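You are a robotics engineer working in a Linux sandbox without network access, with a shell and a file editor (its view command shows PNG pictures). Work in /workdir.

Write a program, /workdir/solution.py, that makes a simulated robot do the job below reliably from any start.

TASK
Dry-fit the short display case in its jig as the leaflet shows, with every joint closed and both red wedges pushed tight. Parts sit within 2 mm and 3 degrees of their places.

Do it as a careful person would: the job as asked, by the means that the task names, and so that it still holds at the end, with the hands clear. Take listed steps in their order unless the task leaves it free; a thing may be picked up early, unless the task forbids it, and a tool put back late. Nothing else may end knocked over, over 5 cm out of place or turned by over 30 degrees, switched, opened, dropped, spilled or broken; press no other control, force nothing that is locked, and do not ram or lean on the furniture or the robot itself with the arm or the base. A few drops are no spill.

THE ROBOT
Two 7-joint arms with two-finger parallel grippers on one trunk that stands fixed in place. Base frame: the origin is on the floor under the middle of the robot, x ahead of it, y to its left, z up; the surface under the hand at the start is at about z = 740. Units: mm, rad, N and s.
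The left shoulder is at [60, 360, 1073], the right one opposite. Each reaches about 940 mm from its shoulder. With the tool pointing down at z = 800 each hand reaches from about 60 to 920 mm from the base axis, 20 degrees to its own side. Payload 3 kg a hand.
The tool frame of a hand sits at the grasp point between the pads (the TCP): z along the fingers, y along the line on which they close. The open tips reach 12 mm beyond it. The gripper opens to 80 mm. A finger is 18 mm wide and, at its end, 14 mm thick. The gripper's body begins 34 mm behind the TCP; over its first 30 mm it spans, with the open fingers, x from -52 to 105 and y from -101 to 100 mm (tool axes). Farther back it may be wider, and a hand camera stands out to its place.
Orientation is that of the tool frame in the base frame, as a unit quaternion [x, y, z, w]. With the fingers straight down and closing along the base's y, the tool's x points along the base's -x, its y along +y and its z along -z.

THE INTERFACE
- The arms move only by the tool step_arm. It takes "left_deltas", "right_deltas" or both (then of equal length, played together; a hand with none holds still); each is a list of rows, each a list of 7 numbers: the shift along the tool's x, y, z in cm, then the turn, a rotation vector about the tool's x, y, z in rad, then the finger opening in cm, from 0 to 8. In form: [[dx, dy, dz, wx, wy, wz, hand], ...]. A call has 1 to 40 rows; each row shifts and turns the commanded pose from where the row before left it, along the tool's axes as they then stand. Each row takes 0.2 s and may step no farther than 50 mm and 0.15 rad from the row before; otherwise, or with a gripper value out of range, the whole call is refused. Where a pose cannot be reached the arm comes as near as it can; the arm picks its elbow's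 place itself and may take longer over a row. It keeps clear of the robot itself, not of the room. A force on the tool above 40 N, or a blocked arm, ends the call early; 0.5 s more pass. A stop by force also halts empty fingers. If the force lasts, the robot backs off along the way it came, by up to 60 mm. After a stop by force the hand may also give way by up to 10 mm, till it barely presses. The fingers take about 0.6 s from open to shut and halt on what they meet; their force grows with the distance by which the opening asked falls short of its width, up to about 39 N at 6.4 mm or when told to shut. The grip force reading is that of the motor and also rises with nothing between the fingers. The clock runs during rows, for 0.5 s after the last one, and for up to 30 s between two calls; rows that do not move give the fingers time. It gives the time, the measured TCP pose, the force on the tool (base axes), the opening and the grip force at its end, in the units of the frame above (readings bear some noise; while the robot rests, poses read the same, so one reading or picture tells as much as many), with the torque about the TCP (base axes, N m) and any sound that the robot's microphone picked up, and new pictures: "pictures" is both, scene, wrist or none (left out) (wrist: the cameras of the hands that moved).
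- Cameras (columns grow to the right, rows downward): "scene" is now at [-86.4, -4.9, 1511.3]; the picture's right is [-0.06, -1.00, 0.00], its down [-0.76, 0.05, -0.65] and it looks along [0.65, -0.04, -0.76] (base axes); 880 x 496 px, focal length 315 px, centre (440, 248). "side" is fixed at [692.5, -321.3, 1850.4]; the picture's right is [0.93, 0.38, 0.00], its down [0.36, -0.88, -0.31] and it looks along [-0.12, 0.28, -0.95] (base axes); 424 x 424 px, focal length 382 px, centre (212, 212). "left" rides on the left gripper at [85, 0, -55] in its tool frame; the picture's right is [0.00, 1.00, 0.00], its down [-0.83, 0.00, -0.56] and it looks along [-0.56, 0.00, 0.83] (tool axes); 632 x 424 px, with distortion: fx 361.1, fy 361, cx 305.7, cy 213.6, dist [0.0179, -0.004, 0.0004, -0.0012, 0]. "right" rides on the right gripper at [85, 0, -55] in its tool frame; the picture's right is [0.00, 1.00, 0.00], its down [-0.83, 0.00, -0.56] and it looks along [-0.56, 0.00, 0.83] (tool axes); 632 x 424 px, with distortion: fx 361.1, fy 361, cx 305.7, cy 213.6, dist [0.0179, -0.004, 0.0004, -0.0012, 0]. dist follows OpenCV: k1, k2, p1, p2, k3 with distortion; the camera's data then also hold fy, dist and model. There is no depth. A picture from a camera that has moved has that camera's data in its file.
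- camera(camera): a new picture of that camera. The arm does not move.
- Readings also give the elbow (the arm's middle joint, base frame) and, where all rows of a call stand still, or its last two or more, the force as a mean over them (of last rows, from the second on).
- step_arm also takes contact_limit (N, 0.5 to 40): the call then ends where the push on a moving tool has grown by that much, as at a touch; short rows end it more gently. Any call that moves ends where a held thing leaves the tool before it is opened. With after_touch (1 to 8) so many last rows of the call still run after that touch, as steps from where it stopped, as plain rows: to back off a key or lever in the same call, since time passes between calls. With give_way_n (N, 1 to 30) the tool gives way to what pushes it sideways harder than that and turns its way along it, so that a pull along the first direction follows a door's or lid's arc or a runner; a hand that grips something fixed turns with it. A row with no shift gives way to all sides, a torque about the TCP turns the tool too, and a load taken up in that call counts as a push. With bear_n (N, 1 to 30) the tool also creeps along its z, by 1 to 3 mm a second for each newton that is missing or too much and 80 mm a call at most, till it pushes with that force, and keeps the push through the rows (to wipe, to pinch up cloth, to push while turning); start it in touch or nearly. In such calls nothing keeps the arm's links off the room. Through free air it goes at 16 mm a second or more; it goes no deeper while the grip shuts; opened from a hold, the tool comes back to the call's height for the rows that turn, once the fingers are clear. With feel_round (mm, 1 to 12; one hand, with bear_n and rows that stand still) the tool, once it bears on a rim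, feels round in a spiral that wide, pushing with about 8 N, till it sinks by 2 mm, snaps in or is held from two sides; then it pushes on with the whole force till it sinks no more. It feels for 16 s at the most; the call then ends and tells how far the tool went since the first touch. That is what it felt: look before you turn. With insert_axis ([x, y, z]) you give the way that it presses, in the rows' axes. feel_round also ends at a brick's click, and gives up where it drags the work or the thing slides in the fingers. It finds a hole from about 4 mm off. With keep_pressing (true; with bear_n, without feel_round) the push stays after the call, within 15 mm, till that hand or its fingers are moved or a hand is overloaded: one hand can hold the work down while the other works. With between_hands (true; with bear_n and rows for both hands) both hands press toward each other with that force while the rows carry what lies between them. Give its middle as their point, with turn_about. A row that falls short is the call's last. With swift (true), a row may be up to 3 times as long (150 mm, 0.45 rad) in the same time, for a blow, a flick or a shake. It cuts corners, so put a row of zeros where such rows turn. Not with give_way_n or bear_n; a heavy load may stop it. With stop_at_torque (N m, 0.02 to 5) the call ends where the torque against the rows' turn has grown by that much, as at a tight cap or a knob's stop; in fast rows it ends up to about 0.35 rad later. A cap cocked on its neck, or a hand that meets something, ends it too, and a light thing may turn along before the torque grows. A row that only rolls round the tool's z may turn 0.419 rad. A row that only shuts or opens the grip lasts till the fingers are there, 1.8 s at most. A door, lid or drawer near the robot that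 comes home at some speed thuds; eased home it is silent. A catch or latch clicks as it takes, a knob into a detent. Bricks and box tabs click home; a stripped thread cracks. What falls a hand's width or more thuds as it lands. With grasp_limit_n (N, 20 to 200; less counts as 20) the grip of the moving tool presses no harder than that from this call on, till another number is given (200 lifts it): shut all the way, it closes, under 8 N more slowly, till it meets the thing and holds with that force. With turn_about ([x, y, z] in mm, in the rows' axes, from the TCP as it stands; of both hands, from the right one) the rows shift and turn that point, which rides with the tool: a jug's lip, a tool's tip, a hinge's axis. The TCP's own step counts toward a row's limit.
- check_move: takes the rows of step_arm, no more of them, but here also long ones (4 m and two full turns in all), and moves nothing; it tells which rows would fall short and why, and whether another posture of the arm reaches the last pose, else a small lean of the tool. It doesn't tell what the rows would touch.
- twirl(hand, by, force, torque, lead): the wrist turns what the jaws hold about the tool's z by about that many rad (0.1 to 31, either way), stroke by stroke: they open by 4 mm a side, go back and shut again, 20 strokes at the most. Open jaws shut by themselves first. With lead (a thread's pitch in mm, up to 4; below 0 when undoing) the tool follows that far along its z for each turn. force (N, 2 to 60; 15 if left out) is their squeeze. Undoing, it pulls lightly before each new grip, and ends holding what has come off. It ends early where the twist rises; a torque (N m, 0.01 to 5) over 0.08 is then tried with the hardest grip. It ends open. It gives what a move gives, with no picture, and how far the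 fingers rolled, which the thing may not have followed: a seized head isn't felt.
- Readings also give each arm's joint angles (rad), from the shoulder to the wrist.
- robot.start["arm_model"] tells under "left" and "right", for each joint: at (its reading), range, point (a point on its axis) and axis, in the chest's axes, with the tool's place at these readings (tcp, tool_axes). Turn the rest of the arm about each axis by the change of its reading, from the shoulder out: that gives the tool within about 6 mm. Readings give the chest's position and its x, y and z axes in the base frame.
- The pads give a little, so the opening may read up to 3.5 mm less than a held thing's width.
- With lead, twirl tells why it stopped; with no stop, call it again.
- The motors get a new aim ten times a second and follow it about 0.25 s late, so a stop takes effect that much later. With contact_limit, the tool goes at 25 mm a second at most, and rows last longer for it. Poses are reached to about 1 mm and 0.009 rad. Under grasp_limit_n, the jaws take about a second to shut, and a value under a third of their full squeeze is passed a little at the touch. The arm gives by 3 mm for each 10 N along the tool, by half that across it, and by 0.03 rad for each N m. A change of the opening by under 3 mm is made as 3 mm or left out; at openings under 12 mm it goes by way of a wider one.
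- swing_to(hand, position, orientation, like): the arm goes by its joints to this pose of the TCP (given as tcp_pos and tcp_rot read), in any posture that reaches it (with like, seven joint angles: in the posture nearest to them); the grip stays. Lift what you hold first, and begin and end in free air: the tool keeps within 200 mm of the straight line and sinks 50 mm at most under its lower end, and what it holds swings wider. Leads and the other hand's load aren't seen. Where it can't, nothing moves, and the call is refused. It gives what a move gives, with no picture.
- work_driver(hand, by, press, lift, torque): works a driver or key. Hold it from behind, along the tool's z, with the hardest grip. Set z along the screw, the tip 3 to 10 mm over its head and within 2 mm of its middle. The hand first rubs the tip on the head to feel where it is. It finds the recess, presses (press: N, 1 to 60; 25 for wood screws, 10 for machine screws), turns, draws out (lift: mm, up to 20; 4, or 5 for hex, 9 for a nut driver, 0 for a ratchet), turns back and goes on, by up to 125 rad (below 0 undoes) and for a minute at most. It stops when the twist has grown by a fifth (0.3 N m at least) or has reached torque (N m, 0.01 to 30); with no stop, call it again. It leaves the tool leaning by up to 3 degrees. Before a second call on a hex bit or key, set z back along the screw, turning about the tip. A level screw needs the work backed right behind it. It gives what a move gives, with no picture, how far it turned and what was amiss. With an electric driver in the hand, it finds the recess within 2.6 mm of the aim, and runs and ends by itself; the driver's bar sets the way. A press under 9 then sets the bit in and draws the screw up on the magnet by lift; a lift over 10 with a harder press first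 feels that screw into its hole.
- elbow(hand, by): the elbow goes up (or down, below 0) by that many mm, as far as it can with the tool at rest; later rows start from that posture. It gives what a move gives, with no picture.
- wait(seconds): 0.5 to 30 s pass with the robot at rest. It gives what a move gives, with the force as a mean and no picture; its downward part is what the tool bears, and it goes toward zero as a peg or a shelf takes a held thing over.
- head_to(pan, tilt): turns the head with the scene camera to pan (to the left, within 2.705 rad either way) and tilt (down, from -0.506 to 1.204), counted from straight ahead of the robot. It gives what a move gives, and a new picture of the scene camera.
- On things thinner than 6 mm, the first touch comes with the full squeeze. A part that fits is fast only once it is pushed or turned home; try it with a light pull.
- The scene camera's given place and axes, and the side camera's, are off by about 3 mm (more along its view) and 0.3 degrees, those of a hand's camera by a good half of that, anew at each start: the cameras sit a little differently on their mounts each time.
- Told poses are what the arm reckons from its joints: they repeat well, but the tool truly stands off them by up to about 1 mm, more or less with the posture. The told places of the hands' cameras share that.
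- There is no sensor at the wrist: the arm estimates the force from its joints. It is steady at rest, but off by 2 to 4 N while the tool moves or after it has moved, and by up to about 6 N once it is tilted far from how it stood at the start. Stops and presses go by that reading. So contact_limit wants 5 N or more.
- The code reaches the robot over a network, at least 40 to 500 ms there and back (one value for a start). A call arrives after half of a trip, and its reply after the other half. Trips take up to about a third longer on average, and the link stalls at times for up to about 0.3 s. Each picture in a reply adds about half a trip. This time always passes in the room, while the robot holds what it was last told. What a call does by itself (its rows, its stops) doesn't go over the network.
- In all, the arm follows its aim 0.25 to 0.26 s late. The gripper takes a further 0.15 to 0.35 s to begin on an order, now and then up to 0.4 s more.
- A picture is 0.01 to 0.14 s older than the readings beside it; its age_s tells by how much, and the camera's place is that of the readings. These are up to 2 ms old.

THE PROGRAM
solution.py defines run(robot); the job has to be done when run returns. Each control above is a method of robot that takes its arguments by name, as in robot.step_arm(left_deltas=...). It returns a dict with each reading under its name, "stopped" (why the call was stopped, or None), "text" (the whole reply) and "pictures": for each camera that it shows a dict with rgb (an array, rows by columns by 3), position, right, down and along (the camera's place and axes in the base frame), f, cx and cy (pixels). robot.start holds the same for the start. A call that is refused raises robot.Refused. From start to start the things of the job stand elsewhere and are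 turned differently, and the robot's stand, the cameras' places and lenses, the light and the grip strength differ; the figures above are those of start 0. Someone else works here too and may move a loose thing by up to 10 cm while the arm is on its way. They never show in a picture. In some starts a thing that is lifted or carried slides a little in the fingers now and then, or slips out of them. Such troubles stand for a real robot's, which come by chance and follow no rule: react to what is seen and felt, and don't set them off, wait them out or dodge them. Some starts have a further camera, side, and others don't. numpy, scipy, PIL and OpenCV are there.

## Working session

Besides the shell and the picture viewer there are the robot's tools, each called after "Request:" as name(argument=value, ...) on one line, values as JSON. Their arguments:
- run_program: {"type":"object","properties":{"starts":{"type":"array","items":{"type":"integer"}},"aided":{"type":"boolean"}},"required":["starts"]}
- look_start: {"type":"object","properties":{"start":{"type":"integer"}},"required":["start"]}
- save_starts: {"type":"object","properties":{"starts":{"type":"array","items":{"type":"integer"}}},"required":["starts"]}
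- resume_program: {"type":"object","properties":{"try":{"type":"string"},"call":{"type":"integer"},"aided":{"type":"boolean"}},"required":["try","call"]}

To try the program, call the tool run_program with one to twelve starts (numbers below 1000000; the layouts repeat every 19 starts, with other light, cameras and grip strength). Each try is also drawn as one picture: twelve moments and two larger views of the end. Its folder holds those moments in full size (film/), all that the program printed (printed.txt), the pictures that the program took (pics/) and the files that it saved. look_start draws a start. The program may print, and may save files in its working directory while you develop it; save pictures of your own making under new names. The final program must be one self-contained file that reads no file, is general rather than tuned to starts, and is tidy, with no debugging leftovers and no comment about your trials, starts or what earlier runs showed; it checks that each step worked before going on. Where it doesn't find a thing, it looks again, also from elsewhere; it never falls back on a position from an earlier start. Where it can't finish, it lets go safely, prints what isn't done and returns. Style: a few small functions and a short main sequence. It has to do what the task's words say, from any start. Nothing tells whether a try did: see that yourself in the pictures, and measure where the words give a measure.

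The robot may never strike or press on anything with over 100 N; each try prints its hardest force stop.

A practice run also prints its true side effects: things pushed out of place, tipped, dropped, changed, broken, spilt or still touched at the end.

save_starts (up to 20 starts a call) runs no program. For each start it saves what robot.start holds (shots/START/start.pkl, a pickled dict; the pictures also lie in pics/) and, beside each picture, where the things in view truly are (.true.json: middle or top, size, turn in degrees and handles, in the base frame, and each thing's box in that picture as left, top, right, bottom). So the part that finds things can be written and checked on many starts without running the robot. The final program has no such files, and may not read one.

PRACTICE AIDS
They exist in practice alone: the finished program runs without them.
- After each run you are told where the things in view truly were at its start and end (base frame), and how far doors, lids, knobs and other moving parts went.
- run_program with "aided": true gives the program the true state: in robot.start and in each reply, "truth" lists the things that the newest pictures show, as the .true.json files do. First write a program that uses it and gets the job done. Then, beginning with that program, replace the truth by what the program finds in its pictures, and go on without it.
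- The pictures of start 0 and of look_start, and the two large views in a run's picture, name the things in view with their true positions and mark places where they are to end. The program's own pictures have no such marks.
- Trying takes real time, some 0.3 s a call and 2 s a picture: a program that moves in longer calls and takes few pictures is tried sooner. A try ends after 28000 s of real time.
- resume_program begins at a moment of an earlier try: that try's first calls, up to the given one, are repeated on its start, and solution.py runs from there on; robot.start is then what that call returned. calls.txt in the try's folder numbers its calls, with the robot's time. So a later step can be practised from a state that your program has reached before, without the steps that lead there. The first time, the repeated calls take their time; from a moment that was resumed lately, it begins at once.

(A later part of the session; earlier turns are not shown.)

```bash
cd /workdir; ls; wc -l src/*.py; cat mk.sh; ls runs | tail -5
```

```text
lib0.py
mk.sh
pics
runs
shots
solution.py
src
start0
tmp
  180 src/a_shapes.py
  165 src/b_vision.py
  175 src/c_find.py
  166 src/c_hunt.py
  129 src/d_hand.py
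  201 src/e_plan.py
  434 src/f_bench.py
  291 src/g_steps.py
   60 src/x_dev.py
   32 src/x_hand.py
   13 src/x_survey.py
   34 src/x_test.py
 1880 total
#!/bin/bash
# dev build: mk.sh [python lines to append]
cd /workdir
cat src/[a-g]_*.py src/x_dev.py > solution.py
for l in "$@"; do echo "$l" >> solution.py; done
python -m pyflakes solution.py 2>/dev/null; python -c "import solution"
024_start43
025_start35
025_start36
025_start42
025_start43
```

```bash
cd /workdir; cat src/a_shapes.py src/d_hand.py
```

```text
"""Dry-fit the short display case in its jig, in the order of the leaflet.

Lengths are in mm, angles in rad, and poses are 4 x 4 matrices in the base frame. Every part has
its length along its own x, is gripped across its y, and has its origin in the middle of its foot.
"""
from collections import Counter, defaultdict, namedtuple
from contextlib import suppress
from copy import copy
from functools import lru_cache
from itertools import cycle, islice, permutations, product

import cv2
import numpy as np
from scipy import ndimage
from scipy.spatial.transform import Rotation

inv = np.linalg.inv
norm = np.linalg.norm
QUARTER = np.pi / 2


class Trouble(Exception):
    """A step did not work out."""


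# ---------------------------------------------------------------- poses and solids

def pose(x=0.0, y=0.0, z=0.0, yaw=0.0, pitch=0.0, roll=0.0):
    matrix = np.eye(4)
    matrix[:3, :3] = Rotation.from_euler("xyz", [roll, pitch, yaw]).as_matrix()
    matrix[:3, 3] = x, y, z
    return matrix


def from_twist(twist):
    matrix = pose(*twist[:3])
    matrix[:3, :3] = Rotation.from_rotvec(twist[3:]).as_matrix()
    return matrix


def to_twist(matrix):
    return np.r_[matrix[:3, 3], Rotation.from_matrix(matrix[:3, :3]).as_rotvec()]


def apply(matrix, points):
    return points @ matrix[:3, :3].T + matrix[:3, 3]


def yaw_of(matrix):
    return np.arctan2(-matrix[0, 1], matrix[1, 1])


def wrap(angle):
    return (angle + np.pi) % (2 * np.pi) - np.pi


FACES = np.array([(0, 3, 2, 1), (4, 5, 6, 7), (0, 1, 5, 4), (1, 2, 6, 5), (2, 3, 7, 6), (3, 0, 4, 7)])
EDGES = [(0, 1), (1, 2), (2, 3), (3, 0), (4, 5), (5, 6), (6, 7), (7, 4), (0, 4), (1, 5), (2, 6), (3, 7)]
QUADRANTS = np.float32([(-1, -1), (-1, 1), (1, -1), (1, 1)])


def prism(outline, low, high, order=(0, 1, 2)):
    """The eight corners of a four-sided prism; order deals its coordinates out to x, y and z."""
    return np.array([[*corner, level] for level in (low, high) for corner in outline], float)[:, order]


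def box(x0, x1, y0, y1, z0, z1):
    return prism([(x0, y0), (x1, y0), (x1, y1), (x0, y1)], z0, z1)


def planes(solids):
    """Outward normals and offsets of the faces of convex solids."""
    corners = solids[:, FACES]
    normals = np.cross(corners[:, :, 2] - corners[:, :, 0], corners[:, :, 3] - corners[:, :, 1])
    normals /= norm(normals, axis=-1, keepdims=True)
    middles = corners.mean(2)
    normals *= np.sign(((middles - solids.mean(1)[:, None]) * normals).sum(-1))[..., None]
    return normals, (normals * middles).sum(-1)


def clearance(points, solids):
    """For each point, about how far it lies outside the nearest solid."""
    normals, offsets = planes(solids)
    return (np.tensordot(points, normals, (1, 2)) - offsets).max(-1).min(-1)


def hidden(points, eye, solids):
    """Which points the solids hide from the eye."""
    normals, offsets = planes(solids)
    start = (np.tensordot(points, normals, (1, 2)) - offsets + 0.15).astype(np.float32)
    end = (normals @ eye - offsets + 0.15).astype(np.float32)
    crossing = start / np.where(start == end, 1e-6, start - end)
    enters = np.where(start > 0, np.where(end > 0, 2, crossing), 0).max(-1)
    leaves = np.where((start <= 0) & (end > 0), crossing, 1).min(-1)
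    return (enters < leaves).any(-1)


class Shape:
    """A rigid shape made of convex solids, with points and directions sampled along its edges."""

    def __init__(self, solids, spacing=1.2):
        self.solids = np.array(solids)
        self.low, self.high = self.solids.min((0, 1)), self.solids.max((0, 1))
        self.middle = (self.low + self.high) / 2
        points, directions = [], []
        for solid in self.solids:
            for a, b in EDGES:
                span = solid[b] - solid[a]
                count = max(2, int(norm(span) / spacing))
                points += [solid[a] + span * (k + 0.5) / count for k in range(count)]
                directions += [span / norm(span)] * count
        points, directions = np.array(points), np.array(directions)
        u = np.cross(directions, np.where(abs(directions[:, 2:]) > 0.7, [1, 0, 0], [0, 0, 1]))
        v = np.cross(directions, u)
        filled = sum(clearance(points + 0.15 * (a * u + b * v), self.solids) < 0
                     for a in (-1, 1) for b in (-1, 1))
        self.points, self.directions = points[filled % 2 == 1], directions[filled % 2 == 1]


# ---------------------------------------------------------------- the kit

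HOUSINGS = 36.0 * np.arange(-3, 4)


def jig_solids():
    """Plate, far fence, left fence, pad and wedge blocks; the origin is under the case's middle."""
    blocks = [prism([(-141.8, y - 39.8), (-122.2, y - 39.8), (-111.3, y + 39.8), (-141.8, y + 39.8)], 0, 13.7)
              for y in (110, -90)]
    return [box(-144.8, 99.2, -189.9, 189.9, -12, 0), box(80.6, 98.3, -179.8, 179.8, 0, 27.6),
            box(-49.6, 80.6, 160.6, 178.5, 0, 27.6), box(-57.8, 57.8, -140.7, 140.7, 0, 6)] + blocks


def side_solids():
    """A side, with its groove and its housings toward -y."""
    walls = np.r_[-144, np.add.outer(HOUSINGS, [-3.1, 3.1]).ravel(), 144].reshape(-1, 2)
    tails = [(-144, -160, 7.2, 4.8, 24.0, 21.5), (-144, -160, 30.4, 27.9, 47.0, 44.5),
             (144, 160, 7.2, 4.8, 47.0, 44.5)]
    return ([box(-144, 144, -1.6, 8, 0, 52), box(-144, 144, -8, 0, 0, 5.5)]
            + [box(a, b, -8, 0, 12, 52) for a, b in walls]
            + [prism([(root, a), (tip, b), (tip, c), (root, d)], -8, 8, (0, 2, 1))
               for root, tip, a, b, c, d in tails])


def end_solids():
    """An end piece, with its inner face, where the pins are widest, toward -y."""
    pins = [(0, 0, 4.5, 6.9), (22, 24.5, 27.5, 30), (45.1, 47.5, 52, 52)]
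    return [box(-64, 64, -8, 8, 0, 52)] + [
        prism([(-8, a), (8, b), (8, c), (-8, d)], x0, x1, (2, 0, 1))
        for x0, x1 in ((-80, -64), (64, 80)) for a, b, c, d in pins]


SHAPES = {
    "jig": Shape(jig_solids(), 1.6),
    "side": Shape(side_solids()),
    "end": Shape(end_solids()),
    "board": Shape([box(-69.5, 69.5, -23.7, 23.7, 0.3, 5.2)]),
    "wedge": Shape([prism([(-39.9, -9.7), (39.9, -20.7), (39.9, 20.9), (-39.9, 20.9)], 0, 23.9)]),
    "divider": Shape([box(-69.45, 69.45, -2.87, 2.87, 0, 39.8)]),
    "board rack": Shape([box(-160, 160, -108, 108, 0, 6)]
                        + [box(x - 5, x + 5, -105, 105, 6, 15) for x in (-131, -44, 44, 131)], 2),
    "divider rack": Shape([box(-65, 65, -106, 106, 0, 9)] + [box(x - 5, x + 5, -103, 103, 9, 20) for x in (-47, 47)], 2),
    "leaflet": Shape([prism([(0, 6), (2, 6), (143, 273), (141, 273)], -210, 210, (0, 2, 1))], 2),
}
REVERSIBLE = ("board", "divider")

# In how many ways, end for end or upside down, a part can fill the same box and look different.
FLIPS = {"side": 4, "end": 2, "board": 1, "wedge": 4, "divider": 1}


class Body:
    """A thing of known shape. While a hand holds it, its pose counts from that hand's tool."""

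    def __init__(self, kind, at, foreseen=False):
        self.kind, self.shape, self.pose = kind, SHAPES[kind], at
        self.hand = self.way = self.tight = None
        self.fitted, self.foreseen = False, foreseen

    def solids(self):
        return apply(self.pose, self.shape.solids)


# ---------------------------------------------------------------- the hands

DOWN = np.diag([-1.0, 1.0, -1.0, 1.0])
TIP, FLANGE = 12.5, 207


def tool_pose(x, y, z, yaw=0.0, pitch=0.0):
    """Fingers down; with yaw 0 the camera is on the robot's side, and pitch makes it look steeper."""
    return pose(x, y, z, yaw, pitch) @ DOWN


def raised(at, height):
    return pose(z=height) @ at


@lru_cache(None)
def gripper(opening):
    """The gripper's body and fingers in the tool frame."""
    return Shape([box(-52, 105, -101, 101, -110, -34), *finger_solids(opening)], 5)


class Hand:
    def __init__(self, robot, name):
        self.robot, self.name = robot, name
        self.side = 1 if name == "left" else -1
        self.shoulder = np.add(robot.start["chest position"], robot.start["arm_model"][name]["point"][0])
        self.drift, self.opening, self.load = np.eye(4), 80.0, None
        self.read(robot.start)
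        self.posture = self.joints
        self.aim = self.told.copy()
        self.mount = Mount(inv(self.told) @ camera_pose(robot.start["pictures"][name]))

    def read(self, reply):
        turn = Rotation.from_quat(reply[self.name + "_tcp_rot"]).as_rotvec()
        self.told = from_twist(np.r_[reply[self.name + "_tcp_pos"], turn])
        self.width = reply[self.name + "_gripper_width"]
        self.force = np.array(reply[self.name + "_wrist_force"])
        self.joints = [float(angle) for angle in reply[self.name + "_joint angles"]]
        self.reply = reply

    def where(self):
        """The tool's pose, with the drift between the arm's reckoning and the jig taken out."""
        return inv(self.drift) @ self.told

    def bearing(self, at):
        return np.arctan2(*(at[:3, 3] - self.shoulder)[1::-1])

    def roll(self, at):
        """How far the wrist's last joint is from the middle of its range with the tool at this pose."""
        return wrap(yaw_of(at) - self.bearing(at) + self.side * np.pi / 4)

    def spare(self, at):
        """How much farther the arm could stretch with the tool at this pose."""
        flange = at[:3, 3] - FLANGE * at[:3, 2] - self.shoulder
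        along = flange @ at[:3, 2]
        return 719 - np.hypot(norm(flange - along * at[:3, 2]) - 88, along)

    def drawn_in(self, at):
        """This pose, or one nearer to the shoulder if it is hard to reach."""
        while self.spare(at) < 12:
            at = pose(*(self.shoulder - at[:3, 3])[:2] * 0.01) @ at
        return at

    def path(self, start, goal, step):
        """Poses that lead from one to another, with the wrist rolling the way that its range allows."""
        turn = self.roll(goal) + self.bearing(goal) - self.roll(start) - self.bearing(start)
        tilt = to_twist(inv(pose(yaw=turn) @ start) @ goal)[3:]
        shift = goal[:3, 3] - start[:3, 3]
        count = int(np.ceil(max(norm(shift) / step, (abs(turn) + norm(tilt)) / min(0.14, step / 60), 1)))
        for share in np.arange(1, count + 1) / count:
            at = pose(yaw=share * turn) @ start @ from_twist(np.r_[0, 0, 0, share * tilt])
            at[:3, 3] = start[:3, 3] + share * shift
            yield at

    def row(self, at):
        """The row that takes the aim to this pose, in the whole tenths of a mm that the robot keeps."""
        twist = to_twist(inv(self.aim) @ at)
        twist = np.r_[twist[:3].round(1), twist[3:].round(4)]
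        self.aim = self.aim @ from_twist(twist)
        return [*map(float, (twist * [0.1, 0.1, 0.1, 1, 1, 1]).round(4)), self.opening / 10]

    def move(self, *goals, step=35.0, rest=0, **options):
        """Go through these poses; tells whether the arm got there without a stop."""
        rows = [self.row(at) for goal in goals for at in self.path(self.aim, self.drift @ goal, step)]
        rows += [[0.0] * 6 + [self.opening / 10]] * rest
        for first in range(0, len(rows), 40):
            self.read(self.robot.step_arm(**{self.name + "_deltas": rows[first:first + 40]}, **options))
            stopped = self.reply["stopped"] or "out of reach" in self.reply["text"]
            if stopped:
                log("  STOP", (self.reply["stopped"] or " ".join(l for l in self.reply["text"].split("\n") if "reach" in l))[:110], self.force, self.told[:3, 3])
                self.aim = self.told.copy()
            if self.load and ("left the tool" in self.reply["text"] or not self.holding(self.load)):
                self.load = None
                raise Trouble(f"a part slipped out of the {self.name} hand")
            if stopped:
                return False
        return True

    def go(self, *goals, step=35.0):
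        """A move through free air, after which the aim is drawn toward what the arm tells."""
        if not self.move(*goals, step=step, rest=1):
            raise Trouble(f"the {self.name} arm stopped on its way: {self.reply['stopped'] or 'out of reach'}")
        self.aim = self.aim @ from_twist(0.25 * to_twist(inv(self.aim) @ self.told))

    def wound(self):
        """Whether the elbow has wandered far round from its first posture."""
        return abs(self.joints[2]) > 1

    def unwind(self):
        log("  unwind", self.name, np.array(self.joints))
        place = {"position": self.told[:3, 3].tolist(), "orientation": Rotation.from_matrix(self.told[:3, :3]).as_quat().tolist()}
        with suppress(self.robot.Refused):
            self.read(self.robot.swing_to(hand=self.name, like=self.posture, **place))
            self.aim = self.told.copy()
        log("  unwound", np.array(self.joints), self.told[:3, 3], self.reply["stopped"])

    def grip(self, opening):
        self.opening, self.load = float(opening), None
        self.move(rest=3)

    def holding(self, width):
        return abs(self.width - width) < 0.12 * width + 1.5

    def look(self):
        reply = self.robot.camera(camera=self.name)
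        view = View(reply["pictures"][self.name], self.mount, self.width, self.told[:3, 3])
        view.pose = inv(self.drift) @ view.told
        return view
```

```bash
cd /workdir; cat src/e_plan.py
```

```text
# ---------------------------------------------------------------- choosing a grasp

# Width across the pads and the play to open with; the pads' line in the part's frame; and the choices of
# height, of place along the part, of pitch in the pads, and of tipping or twisting the part as they close.
Grip = namedtuple("Grip", "width play line heights offsets pitches tips twists")
LEANS = np.radians([0, -10, 10, -20, 20, -26, 26])
TIPS = np.radians([0, -6, 6, -12, 12, -17, 17, -22, 22])
GRIPS = {
    "side": Grip(16, 10, pose(), (43, 50), (0, -36, 36, -72, 72), LEANS[:5], TIPS, (0,)),
    "end": Grip(16, 10, pose(), (43, 50), (0, -30, 30), LEANS[:5], TIPS, (0,)),
    "board": Grip(47.6, 10, pose(), (14.3,), (-64, 64), (0,), (0,), (0,)),
    "wedge": Grip(38, 10, pose(y=2.8, yaw=-0.07), (23, 29), (0, -18, 18), np.r_[LEANS[:5], -0.52, 0.52], TIPS[:5],
                  (0, -0.25, 0.25, -0.5, 0.5)),
    "divider": Grip(5.8, 8, pose(), (34,), (0, -20, 20, -40, 40), LEANS[:5], (0,), (0,)),
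}

EASY, DEAR, HOPELESS = 45, 70, 1000

# The tool's pose in a part's frame as it is held and as it is picked, the face of the part that is down,
# the width between the pads and the opening to pick it with.
Way = namedtuple("Way", "hold pick face width opening cost")
Grasp = namedtuple("Grasp", "hand part way goal cost")


def section(kind, face):
    """The width and height of a part that lies on one of its four long faces, of which 0 is its proper foot."""
    return (GRIPS[kind].width, SHAPES[kind].high[2])[::-1 if face % 2 else 1]


def sole(kind, face):
    """The middle of that face in the part's frame, with z into the part."""
    middle = GRIPS[kind].line @ pose(z=SHAPES[kind].high[2] / 2)
    return middle @ pose(roll=face * QUARTER) @ pose(z=-section(kind, face)[1] / 2)


def uprightness(part, face=0):
    return (part.pose @ sole(part.kind, face))[2, 2]


def ways_of(grip, kind, face):
    """The ways to hold a part between the pads that a grip's choices give."""
    ways, top = [], section(kind, face)[1]
    for height, offset, pitch, tip, twist, turn in product(*grip[3:], (0, np.pi)):
        hold = grip.line @ tool_pose(offset, 0, height, turn, pitch)
        depth, slant = top - height + TIP, grip.width / 2 * abs(np.tan(tip))
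        pivot = grip.line @ pose(offset, 0, top - depth / 2)
        rise = max(slant - (top - depth / 2) * (1 - np.cos(tip)), 0)
        pick = pivot @ pose(z=rise, yaw=twist, roll=tip) @ inv(pivot) @ hold
        opening = grip.width / np.cos(tip) / np.cos(twist) + depth * abs(np.tan(tip)) + 22 * abs(np.tan(twist))
        cost = height - grip.heights[0] + 0.4 * abs(offset) + 100 * abs(pitch) + 120 * abs(tip) + 80 * abs(twist)
        if depth - slant - rise > 2.5:
            ways += [Way(pose(yaw=flip) @ hold, pick, face, grip.width, round(opening + grip.play), cost)
                     for flip in ((0, np.pi) if kind in REVERSIBLE and not face else (0,))]
    return ways


@lru_cache(None)
def holds(kind):
    """The ways to hold a part for fitting it."""
    return ways_of(GRIPS[kind], kind, 0)


@lru_cache(None)
def rescue_holds(kind, face):
    """The ways to hold a part that has fallen on this face, some of them with little play."""
    (width, top), far = section(kind, face), min(SHAPES[kind].high[0] - 7, 56)
    low = max(top - 9, 14.3)
    grip = Grip(width, 10, sole(kind, face), (low, low + 1.2, low + 6, top + 8.5),
                far * np.array([0, -0.5, 0.5, -1, 1]), LEANS, TIPS[:5], (0,))
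    ways = ways_of(grip, kind, face)
    return ways + [way._replace(opening=way.opening - 6, cost=way.cost + 20) for way in ways]


def gap(shape, at, bodies, least=10.0):
    """The distance between a shape at this pose and the bodies, where it is under the least one given."""
    points = apply(at, shape.points)
    low, high = points.min(0) - least, points.max(0) + least
    for body in bodies:
        solids = body.solids()
        if (solids.min((0, 1)) < high).all() and (solids.max((0, 1)) > low).all():
            least = min(least, clearance(points, solids).min(),
                        clearance(apply(inv(at) @ body.pose, body.shape.points[::5]), shape.solids).min())
    return least


def room(opening, at, bodies):
    """How far the gripper keeps from the bodies and the table."""
    shape = gripper(opening)
    height = apply(at, shape.solids)[..., 2].min() - TABLE + 0.6
    return gap(shape, at, bodies, min(height, 10)) if height > 0 else height


def strain(hand, at, spare):
    """A cost for working near the arm's limits, and an endless one beyond them."""
    left, roll = hand.spare(at) - spare, np.degrees(abs(hand.roll(at)))
    if left < 0 or roll > 155 or at[2, 2] > -0.65 or at[0, 3] - FLANGE * at[0, 2] < 320:
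        return np.inf
    return max(30 - left, 0) + max(roll - 100, 0) / 3


def can_pick(part, way, others):
    """Whether the gripper has room round a part."""
    return (clearance(apply(inv(way.hold), part.shape.points), gripper(way.opening).solids[:1]).min() > 2
            and room(way.opening, part.pose @ way.pick, others) > 2)


def can_put(way, goal, others):
    """Whether the gripper has room to let a part go at a pose."""
    return room(round(way.width + 8), goal @ way.hold, others) > 0.5


def plan(hands, parts, ways, goal, bodies, dearest=HOPELESS):
    """The cheapest grasp that brings one of the parts to a pose, or just lifts it, if there is any."""
    options = []
    for hand, part, way in product(hands, parts, [way for way in ways if way.cost < dearest]):
        cost = way.cost + strain(hand, part.pose @ way.pick, 6)
        if cost < dearest and goal is not None:
            cost += strain(hand, goal @ way.hold, 14)
            cost += 3 * abs(yaw_of(goal @ way.hold)) + 0.01 * norm((part.pose - goal)[:2, 3])
        if cost < dearest:
            options.append(Grasp(hand, part, way, goal, cost))
    for grasp in sorted(options, key=price):
        others = [body for body in bodies if body is not grasp.part]
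        if can_pick(grasp.part, grasp.way, others) and (goal is None or can_put(grasp.way, goal, others)):
            return grasp
    return None


def price(grasp):
    return grasp.cost if grasp else HOPELESS


def half_taken(kind, way):
    """The half of a part's length, 1 or -1, to which the gripper's body keeps; 0 if it is over the middle."""
    along = apply(inv(GRIPS[kind].line) @ way.hold, gripper(0).solids[0])[:, 0]
    return int(along.min() > 0.5) - int(along.max() < -0.5)


def taking_way(kind, given):
    """The way for the other hand to take a held part by its free half, a quarter turn nearer to upright."""
    face = 1 if given.face == 2 else 0
    on_table = pose(z=TABLE) @ inv(sole(kind, face))
    return next(way for way in sorted(rescue_holds(kind, face), key=price)
                if half_taken(kind, way) == -half_taken(kind, given) and can_put(way, on_table, []))


def spots(part, face, others, area):
    """Free places to stand a part on this face within an area of the table, the least changed first."""
    def cells(points):
        return ((points[..., :2] - NEAR_RIGHT) / CELL).round().astype(np.int32).clip(0, np.array(free.shape) - 1)

    free = np.zeros(((FAR_LEFT - NEAR_RIGHT) / CELL).astype(int), np.uint8)
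    cv2.fillConvexPoly(free, cv2.convexHull(cells(area)[:, ::-1].copy()), 1)
    for solid in [solid for body in others for solid in body.solids()]:
        cv2.fillConvexPoly(free, cv2.convexHull(cells(solid)[:, ::-1].copy()), 0)
    free = ndimage.distance_transform_edt(np.pad(free[1:-1, 1:-1], 1)) * CELL > section(part.kind, face)[0] / 2 + 12
    near, found = part.pose @ sole(part.kind, face), []
    places = near[:2, 3] + np.mgrid[-500:501:25, -700:701:25].reshape(2, -1).T
    for turn in np.radians(range(-165, 181, 15)):
        middle_line = apply(pose(yaw=yaw_of(near) + turn), np.outer(np.linspace(-1, 1, 17), [part.shape.high[0], 0, 0]))
        fits = free[tuple(cells(places[:, None] + middle_line[:, :2]).T)].all(0)
        found += [(norm(place - near[:2, 3]) + 70 * abs(turn), *place, turn) for place in places[fits]]
    for _, x, y, turn in sorted(found):
        yield pose(x, y, TABLE, yaw_of(near) + turn) @ inv(sole(part.kind, face))


def removal(hands, part, suits, bodies, area):
    """A grasp that takes a part to the nearest free place that suits."""
    others = [body for body in bodies if body is not part]
    standing = [body for body in others if not body.foreseen]
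    lift = plan(hands, [part], holds(part.kind), None, standing)
    if lift is None:
        return None
    ways = [way for way in holds(part.kind) if way.cost < lift.cost + 25
            and min(strain(hand, part.pose @ way.pick, 6) for hand in hands) < np.inf and can_pick(part, way, standing)]
    for spot in spots(part, 0, others, area):
        grasp = plan(hands, [part], ways, spot, standing, lift.cost + 25)
        if grasp and suits(Body(part.kind, spot), others):
            return grasp
    return None


def rearrangement(hands, wanted, goal, bodies, area):
    """The easiest move of a loose part that helps to fetch one of the wanted parts: of itself or of one in its way."""
    ways, standing = holds(wanted[0].kind), [body for body in bodies if not body.foreseen]

    def handy(moved, others):
        return plan(hands, [moved], ways, goal, [body for body in others if not body.foreseen], EASY)

    def aside(moved, others):
        return (gap(moved.shape, moved.pose, wanted, 110) >= 110
                and plan(hands, [moved], holds(moved.kind), None, others, EASY))

    lift = price(plan(hands, wanted, ways, None, standing))
    moves = [removal(hands, part, handy, bodies, area) for part in wanted if part.kind not in REVERSIBLE]
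    for part in standing if lift > EASY else ():
        if part.kind in ("side", "end", "wedge") and not part.fitted and gap(part.shape, part.pose, wanted, 110) < 110:
            if part not in wanted and price(plan(hands, wanted, ways, None, [body for body in standing if body is not part])) < lift - 15:
                moves.append(removal(hands, part, aside, bodies, area))
    return min(moves, key=price, default=None)
```

```bash
cd /workdir; cat src/f_bench.py
```

```text
# ---------------------------------------------------------------- the bench

CLEAR = TABLE + 76
CRUISE = 865.0
HELD, SLID = (0.6, 1, 0.5, 0.005, 0.003, 0.006), (4, 1, 4, 0.005, 0.06, 0.006)


class Bench:
    """The two hands and all that is known of the things on the table."""

    def __init__(self, robot):
        self.hands = [Hand(robot, "left"), Hand(robot, "right")]
        self.busy = list(self.hands)
        self.jig = self.leaflet = self.palette = self.handled = None
        self.parts, self.racks, self.lost, self.done = [], [], {}, 0
        self.outlooks = cycle([(0, 0, 0), (30, -50, -40), (-30, 40, -40)])

    def bodies(self):
        return [self.jig, self.leaflet] + self.parts

    def obstacles(self):
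        return self.bodies() + self.racks

    def loose(self, *kinds):
        return [part for part in self.parts if not part.fitted and part.kind in (kinds or GRIPS)]

    def fitted(self, *kinds):
        """The parts that are in the jig, in the order in which they came."""
        return [part for part in self.parts if part.fitted and part.kind in (kinds or GRIPS)]

    def at(self, *place, **turn):
        """A pose given in the jig's frame."""
        return self.jig.pose @ pose(*place, **turn)

    def in_jig(self, part):
        return inv(self.jig.pose) @ part.pose

    def place(self, part):
        return self.in_jig(part)[:2, 3]

    def frame_to_come(self):
        return [Body("side", self.at(72, 0, 0, -QUARTER), True), Body("end", self.at(0, 152), True),
                Body("end", self.at(0, -152), True)]

    def area(self):
        """The outline of the bench top round the jig."""
        return apply(self.jig.pose, BENCH)

    def park(self, hand):
        hand.go(*self.way(hand, tool_pose(380, hand.side * 520, 1080)), step=48)
        if hand.wound():
            hand.unwind()

    def travel(self, hand, goal):
        """Bring the tool to a pose over the tops of the things, with the other hand out of the way."""
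        for other in self.busy:
            if other is not hand:
                self.park(other)
        self.busy = [hand]
        if hand.wound() and not hand.load:
            self.park(hand)
        hand.go(*self.way(hand, goal))

    def way(self, hand, goal):
        """Poses that lead up, back from the leaflet, across and down again."""
        start, level, swing = inv(hand.drift) @ hand.aim, CRUISE, 150
        for part in self.parts:
            if part.hand is hand:
                corners = apply(part.pose, part.shape.solids)
                level = CLEAR + max(TIP, *[-(corners @ at[2, :3]).min() for at in (start, goal)])
                swing = max(swing, norm(corners, axis=-1).max() + 10)
        high = [hand.drawn_in(raised(at, max(level - at[2, 3], 0))) for at in (start, goal)]
        if self.leaflet is None or norm(to_twist(inv(start) @ goal) * [1, 1, 0, 300, 300, 300]) < 60:
            return [*high, goal]
        limit = self.leaflet.pose[0, 3] - swing
        back = [pose(min(limit + max(at[2, 3] - CRUISE, 0) / 2 - at[0, 3], 0)) @ at for at in high]
        return [high[0], *back, high[1], goal]

    def photograph(self, hand, poses):
        views = []
        hand.drift, hand.opening = np.eye(4), 80.0
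        for at in poses:
            self.travel(hand, hand.drawn_in(at))
            views.append(hand.look())
        return views

    def scan(self):
        """Pictures of the whole table, each time from other places."""
        views, shift = [], pose(*next(self.outlooks))
        for hand, lanes in zip(self.hands, ((100, 350, 600), (20, -190, -420))):
            taken = self.photograph(hand, [shift @ tool_pose(480, y, 1060, 0, 0.35) for y in lanes[::-1]]
                                    + [shift @ tool_pose(680, y, 1060, 0, 0.1) for y in lanes])
            hand.mount.grey = np.median(np.concatenate([view.image[view.free][::7] for view in taken]), 0)
            views += taken
        return views

    def circle(self, place):
        """Pictures of a place from all round."""
        centre = pose(*place, TABLE + 180)
        hand = min(self.hands, key=lambda hand: norm(hand.shoulder[:2] - place))
        ahead = hand.bearing(centre) - hand.side * np.pi / 4
        poses = [hand.drawn_in(centre @ pose(yaw=ahead + turn) @ tool_pose(back, 0, 0, 0, pitch)) for turn, back, pitch in
                 ((-2.4, -45, 0), (-1.2, -45, 0), (0, -45, 0), (0, 45, 0.5), (1.2, -45, 0), (2.4, -45, 0))]
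        return self.photograph(hand, [at for at in poses if room(80, at, [self.leaflet]) > 9 and abs(hand.roll(at)) < 2.8])

    def find_jig(self, views):
        """Find the jig and the leaflet, and set the cameras right on the jig; gives the views taken for it."""
        found = find(views, "jig", [])
        if not found:
            raise Trouble("the jig was not found")
        self.jig, close = found[0], []
        self.leaflet = find_leaflet(views, self.jig)
        for hand in self.hands[::-1]:
            close += self.photograph(hand, [self.jig.pose @ tool_pose(*place) for place in (
                (-10, 0, 210, -hand.side * QUARTER, 0.35), (-70, 0, 150, 0, 0), (-10, 0, 210, 0, 0.55))])
        calibrate(views + close, self.jig)
        return close

    def seek(self, views, kind):
        """Search for one more part of a kind, most of all where one was lost, and look at it from all round."""
        areas = [(NEAR_RIGHT, FAR_LEFT)] + ([self.lost[kind] + [[-150], [150]]] if kind in self.lost else [])
        middle = hunt(views, kind, self.obstacles(), self.palette, areas)[0]
        log("  seek", kind, middle[:2, 3])
        part = find_fallen(views + self.circle(middle[:2, 3]), kind, self.obstacles(), self.palette, middle)
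        if part is None:
            raise Trouble(f"one {kind} was not found")
        self.parts.append(part)

    def confirm(self, views, part):
        """Find a part again about where it was, or else count it as lost."""
        trial, near = Body(part.kind, None), clearest(views, part, 4)
        others = [body for body in self.bodies() if body is not part]
        score = best_fit(near, trial, [part.pose], others)
        if score < 0.8:
            trial.pose = part.pose
            score = track(near, trial, others, LEVEL, (4, 4, 0, 0, 0, 0.05))
        moved = norm(trial.solids() - part.solids(), axis=-1).max()
        if score < 0.75 or moved > 2: log("  still there?", part.kind, part.fitted, show(part.pose), round(score, 2), round(moved, 1))
        trusted = part.fitted or (moved < 3 and part is not self.handled)
        if score < (0.6 if trusted else 0.8) or moved > (25 if part.fitted else 15):
            self.parts.remove(part)
            self.lost[part.kind] = part.pose[:2, 3]
        elif moved > 3:
            part.pose = trial.pose

    def complete(self, views):
        """Search for the parts that are missing."""
        for kind in GRIPS:
            while len(self.loose(kind) + self.fitted(kind)) < LOOKS[kind].count:
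                self.seek(views, kind)

    def survey(self):
        """Find all the loose parts, and make sure of the one that was fitted last."""
        views = self.scan()
        if self.jig is None:
            views += self.find_jig(views)
            for kind in GRIPS:
                self.parts += find(views, kind, self.bodies())
            self.racks = [rack_under(self.loose(kind)) for kind in REVERSIBLE if self.loose(kind)]
            self.palette = palette_of(views, self.obstacles())
        else:
            for part in self.loose():
                self.confirm(views, part)
        self.complete(views)
        for part in self.fitted()[-1:]:
            self.confirm(views + self.overlook(self.busy[0], [part]), part)
            self.complete(views)
        self.handled, self.done = None, min(self.done, max(len(self.fitted()) - 1, 0))

    def anchor(self, hand, parts=()):
        """Look at the jig to take out the arm's drift and to measure these parts in it; gives the view."""
        view = hand.look()
        self.measure([view], parts)
        hand.drift = view.told @ inv(view.pose)
        log("anchor", tw(inv(view.told) @ view.pose))
        return view

    def measure(self, views, parts):
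        slack = {**{part: SEATED for part in parts}, **{view: spread(0.5, 0.5, 0.0008, 0.0008) for view in views}}
        fit(views, [self.jig] + self.fitted(), self.bodies(), slack, (7, 5, 4, 3, 2, 2))
        for part in parts:
            score = track(views, part, self.bodies(), SEATED, (4, 2, 2 * (part.kind == "divider"), 0, 0, 0.04))
            log("  measured", part.kind, show(self.in_jig(part)), round(score, 2))
            if score < 0.45:
                raise Trouble(f"the {part.kind} is not where it was put")

    def overlook(self, hand, parts):
        """Two pictures of these parts in the jig."""
        y = np.mean([self.place(part)[1] for part in parts]).clip(-100, 100)
        return self.photograph(hand, [self.jig.pose @ tool_pose(10, y + shift, 200, 0, 0.45) for shift in (-55, 55)])

    def inspect(self, parts):
        """Measure where these fitted parts are now."""
        self.measure(self.overlook(self.busy[0], parts), parts)


# ---------------------------------------------------------------- handling parts

def upended(slack, way):
    """A spread that is meant for an upright part, for one that is held in this way."""
    return np.array(slack)[[0, 2, 1, 3, 5, 4] if way.face % 2 else slice(None)]


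def sight(bench, grasp):
    """Look at a loose part from above its grasp; gives the tool's pose for that grasp."""
    part, was = grasp.part, grasp.part.pose
    views = bench.photograph(grasp.hand, [raised(was @ grasp.way.pick @ pose(20), 105)])
    score = track(views, part, bench.bodies(), upended(LEVEL, grasp.way), (4, 0, 0, 0, 0, 0))
    log("sight", describe(grasp), show(part.pose), round(score, 2), "moved", tw(inv(was) @ part.pose))
    if score < 0.6:
        raise Trouble(f"the {part.kind} is no longer where it was")
    return part.pose @ grasp.way.pick


def take(hand, part, way, at, outward):
    """Come to a grasp from 60 mm outward of it and grip; gives the part's pose in the hand."""
    hand.go(pose(*60 * outward) @ at, step=10)
    if not hand.move(at, step=5, rest=1, contact_limit=8):
        raise Trouble(f"the fingers met something on their way to the {part.kind}")
    hand.grip(0)
    log("  gripped", hand.width, hand.force, tw(inv(at) @ hand.told))
    if not hand.holding(way.width):
        hand.grip(way.opening)
        raise Trouble(f"the {part.kind} was not between the fingers")
    hand.load = way.width
    return from_twist(to_twist(inv(hand.told) @ at) * [1, 0, 1, 0, 1, 0]) @ inv(way.hold)


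def pick(bench, grasp):
    """Grip a part and lift it."""
    hand, part, way = grasp[:3]
    bench.handled = part
    at, outward = sight(bench, grasp), (part.pose @ sole(part.kind, way.face))[:3, 2]
    hand.opening = way.opening
    hand.go(hand.drawn_in(pose(*90 * outward) @ at), step=10)
    part.pose, part.hand, part.way = take(hand, part, way, at, outward), hand, way
    hand.go(raised(at, 25), step=8)


def held_at(part):
    return part.hand.where() @ part.pose


def carry(bench, part, goal):
    """Bring a held part over a pose, and measure there how it sits in the hand."""
    lowest = apply(goal, part.shape.solids)[..., 2].min()
    bench.travel(part.hand, raised(goal, CLEAR - lowest) @ inv(part.pose))


def gauge(view, part):
    """Measure how a part sits in the hand; where it is not well found as it was, it may have slid."""
    was = part.pose
    score = best_fit([view], part, [pose(0, y) @ was for y in (0, -1.2, 1.2)], [], upended(HELD, part.way))
    log("  gauge", round(score, 2), tw(part.pose @ inv(was)), show(part.pose))
    if score < 0.88:
        kept = part.pose
        slides = [pose(x, 0, z, pitch=pitch) @ was for x, z, pitch in product((-4, 0, 4), (-4, 0, 4), (-0.1, 0, 0.1))]
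        if best_fit([view], part, slides, [], upended(SLID, part.way)) < score + 0.12:
            part.pose = kept
        log("  slid?", round(support(matches([view], part, [part])), 2), tw(part.pose @ inv(was)))


def lead(part, *goals, **options):
    """Move a held part through these poses; gives how far it ends from the last, in the base's axes."""
    ok = part.hand.move(*[goal @ inv(part.pose) for goal in goals], rest=1, **options)
    log("  lead", ok, (held_at(part) - goals[-1])[:3, 3], tw(inv(goals[-1]) @ held_at(part)).split(" ", 3)[3], part.hand.force)
    return (held_at(part) - goals[-1])[:3, 3]


def steer(part, *goals):
    """Slide a held part through poses, aiming sideways by as much as friction has held it back so far."""
    lag = 0
    for goal in goals:
        error = lead(part, pose(y=lag) @ goal, step=1.5, contact_limit=15)[1] + lag
        lag = np.clip(lag - 0.7 * error, -2, 2)


def lower(part, at):
    """Lower a held part toward this pose till it touches; gives how much too high it then is."""
    lead(part, raised(at, 4), step=5, contact_limit=8)
    for depth in (2.5, 5, 7.5):
        held_back = lead(part, raised(at, -depth), step=1.5, contact_limit=12)[2]
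        if held_back > 1.2:
            break
    return held_back - depth


def set_down(part, at):
    """Stand a held part at this pose, and correct its height in the hand by that touch."""
    for _ in range(3):
        high = lower(part, at)
        part.pose = inv(part.hand.where()) @ raised(held_at(part), -np.clip(high, -3.5, 3.5))
        if abs(high) < 1.5:
            return
        log("  set down high", round(high, 2))
        lead(part, raised(at, 12), step=5)
        gauge(part.hand.look(), part)
    raise Trouble(f"the {part.kind} did not come down where it should")


def let_go(bench, part, fitted=True):
    hand = part.hand
    part.pose, part.hand, part.fitted = held_at(part), None, fitted
    bench.parts.append(bench.parts.pop(bench.parts.index(part)))
    hand.grip(round(part.way.width + 8))
    hand.go(raised(hand.where(), 35), step=10)


def put_aside(bench, part, at):
    log('put aside', part.kind, show(at))
    carry(bench, part, at)
    gauge(part.hand.look(), part)
    lower(part, at)
    let_go(bench, part, False)


def stow(bench, part):
    """Stand a held part on the nearest free place of the table from which it is easily had again."""
    hand, way = part.hand, part.way
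    others = [body for body in bench.obstacles() if body is not part]
    ways = [way for way in rescue_holds(part.kind, way.face) if half_taken(part.kind, way)] if way.face else holds(part.kind)
    clear = (at for at in spots(Body(part.kind, held_at(part)), way.face, others, bench.area())
             if strain(hand, at @ way.hold, 20) < 30 and gap(gripper(round(way.width + 8)), at @ way.hold, others) > 3)
    places = list(islice(clear, 150))
    if not places:
        raise Trouble(f"there is no room for the {part.kind}")
    easy = min(map(price, ways)) + 25
    put_aside(bench, part, next((at for at in places if plan(bench.hands, [Body(part.kind, at)], ways, None, others, easy)),
                                places[0]))


def hand_over(bench, part):
    """Pass a part to the other hand, which takes it a quarter turn nearer to upright; the hands meet in a V."""
    giver, way = part.hand, taking_way(part.kind, part.way)
    taker = next(hand for hand in bench.hands if hand is not giver)
    given, taken = part.way.hold[:3, 2], way.hold[:3, 2]
    up, left = (vector / norm(vector) for vector in (-given - taken, giver.side * (taken - given)))
    at = pose(min(600, bench.leaflet.pose[0, 3] - 170), 0, 890)
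    at[:3, :3] = np.cross(left, up), left, up
    bench.travel(giver, at @ pose(*-part.shape.middle) @ inv(part.pose))
    taker.drift, taker.opening, grasp = np.eye(4), 80.0, held_at(part) @ way.hold
    bench.busy = [giver, taker]
    taker.go(grasp @ pose(z=-170), grasp @ pose(15, z=-100))
    seen = Body(part.kind, None)
    sags = [giver.where() @ pose(pitch=pitch) @ part.pose for pitch in (0, -0.05, 0.05, -0.1, 0.1, -0.17, 0.17, -0.25, 0.25)]
    score = best_fit([taker.look()], seen, sags, [], spread(2, 2, 0.03, 0.03))
    log("  offered", round(score, 2), tw(inv(giver.where()) @ seen.pose @ inv(part.pose)))
    grasp, taker.opening = seen.pose @ way.hold if score > 0.5 else grasp, round(way.width + 22)
    taker.go(grasp @ pose(z=-90), step=10)
    held = take(taker, part, way, grasp, -grasp[:3, 2])
    giver.grip(round(part.way.width + 18))
    part.pose, part.hand, part.way = held, taker, way
    giver.go(giver.where() @ pose(z=-60), giver.where() @ pose(z=-150), step=15)


def rescue(bench, part):
    """Take a stray part and stand it upright on the table; if need be, only lay it where there is more room."""
    ways = [way for face in range(4) if uprightness(part, face) > 0.55 for way in rescue_holds(part.kind, face)]
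    righting = [way for way in ways if way.face == 0 or half_taken(part.kind, way)]
    grasp = (plan(bench.hands, [part], righting, None, bench.obstacles(), 100)
             or plan(bench.hands, [part], ways, None, bench.obstacles()))
    if grasp is None:
        bench.handled = part
        raise Trouble(f"the {part.kind} cannot be gripped")
    log("rescue", part.kind, "face", grasp.way.face, half_taken(part.kind, grasp.way))
    pick(bench, grasp)
    while part.way.face and half_taken(part.kind, part.way):
        hand_over(bench, part)
    stow(bench, part)


def first_side(bench, goal):
    """Of the two sides, the one to take first so that the other can still be had later."""
    def dearness(order):
        first, second = order
        later = [body for body in bench.obstacles() if body is not first and body.kind != "end"] + bench.frame_to_come()
        return (price(plan(bench.hands, [first], holds("side"), goal, bench.obstacles()))
                + 1.5 * price(plan(bench.hands, [second], holds("side"), bench.at(-97, 0, 0, QUARTER), later)))

    return min(permutations(bench.loose("side")), key=dearness)[0]


def strays(bench):
    """The loose parts that have fallen over or lie on the jig or on other parts, the highest first."""
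    def astray(part):
        others = [body for body in bench.bodies() if body is not part and body is not bench.leaflet]
        return uprightness(part) < 0.997 or (part.pose[2, 3] > TABLE + 3 and gap(part.shape, part.pose, others) < 2)

    return sorted(filter(astray, bench.loose()), key=lambda part: -apply(part.pose, part.shape.middle)[2])


def choose(bench, kind, goal):
    """A grasp that brings a loose part to this pose; None if something had to be moved first."""
    astray = strays(bench)
    parts = astray[:1] or bench.loose(kind)
    if kind == "side" and len(parts) == 2:
        parts = [first_side(bench, goal)]
    usable = len(astray) < 2 and parts[0].kind == kind and uprightness(parts[0]) > 0.9
    grasp = plan(bench.hands, parts, holds(kind), goal, bench.obstacles()) if usable else None
    if price(grasp) < DEAR:
        return grasp
    move = None if astray else rearrangement(bench.hands, parts, goal, bench.obstacles() + bench.frame_to_come(), bench.area())
    if price(move) < price(grasp):
        log("relocate", describe(move), "to", show(move.goal))
        pick(bench, move)
        put_aside(bench, move.part, move.goal)
    elif astray or grasp is None:
        rescue(bench, parts[0])
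    else:
        return grasp


def fetch(bench, kind, goal):
    """Pick up a loose part that can be brought to this pose, and hold it over that."""
    for _ in range(8):
        grasp = choose(bench, kind, goal)
        if grasp:
            pick(bench, grasp)
            carry(bench, grasp.part, goal)
            gauge(bench.anchor(grasp.hand), grasp.part)
            return grasp.part
    raise Trouble(f"no {kind} can be brought to its place")


def free_hands(bench):
    """Lift the hands, and stand what one of them still holds on the table."""
    for part in [part for part in bench.parts if part.hand and not part.hand.load]:
        part.pose, part.hand = held_at(part), None
    for hand in sorted(bench.busy, key=lambda hand: bool(hand.load)):
        if not hand.load:
            hand.go(hand.drawn_in(raised(hand.where() @ pose(z=-30), max(CRUISE - hand.where()[2, 3], 0))), step=15)
    for part in [part for part in bench.parts if part.hand]:
        stow(bench, part)
```

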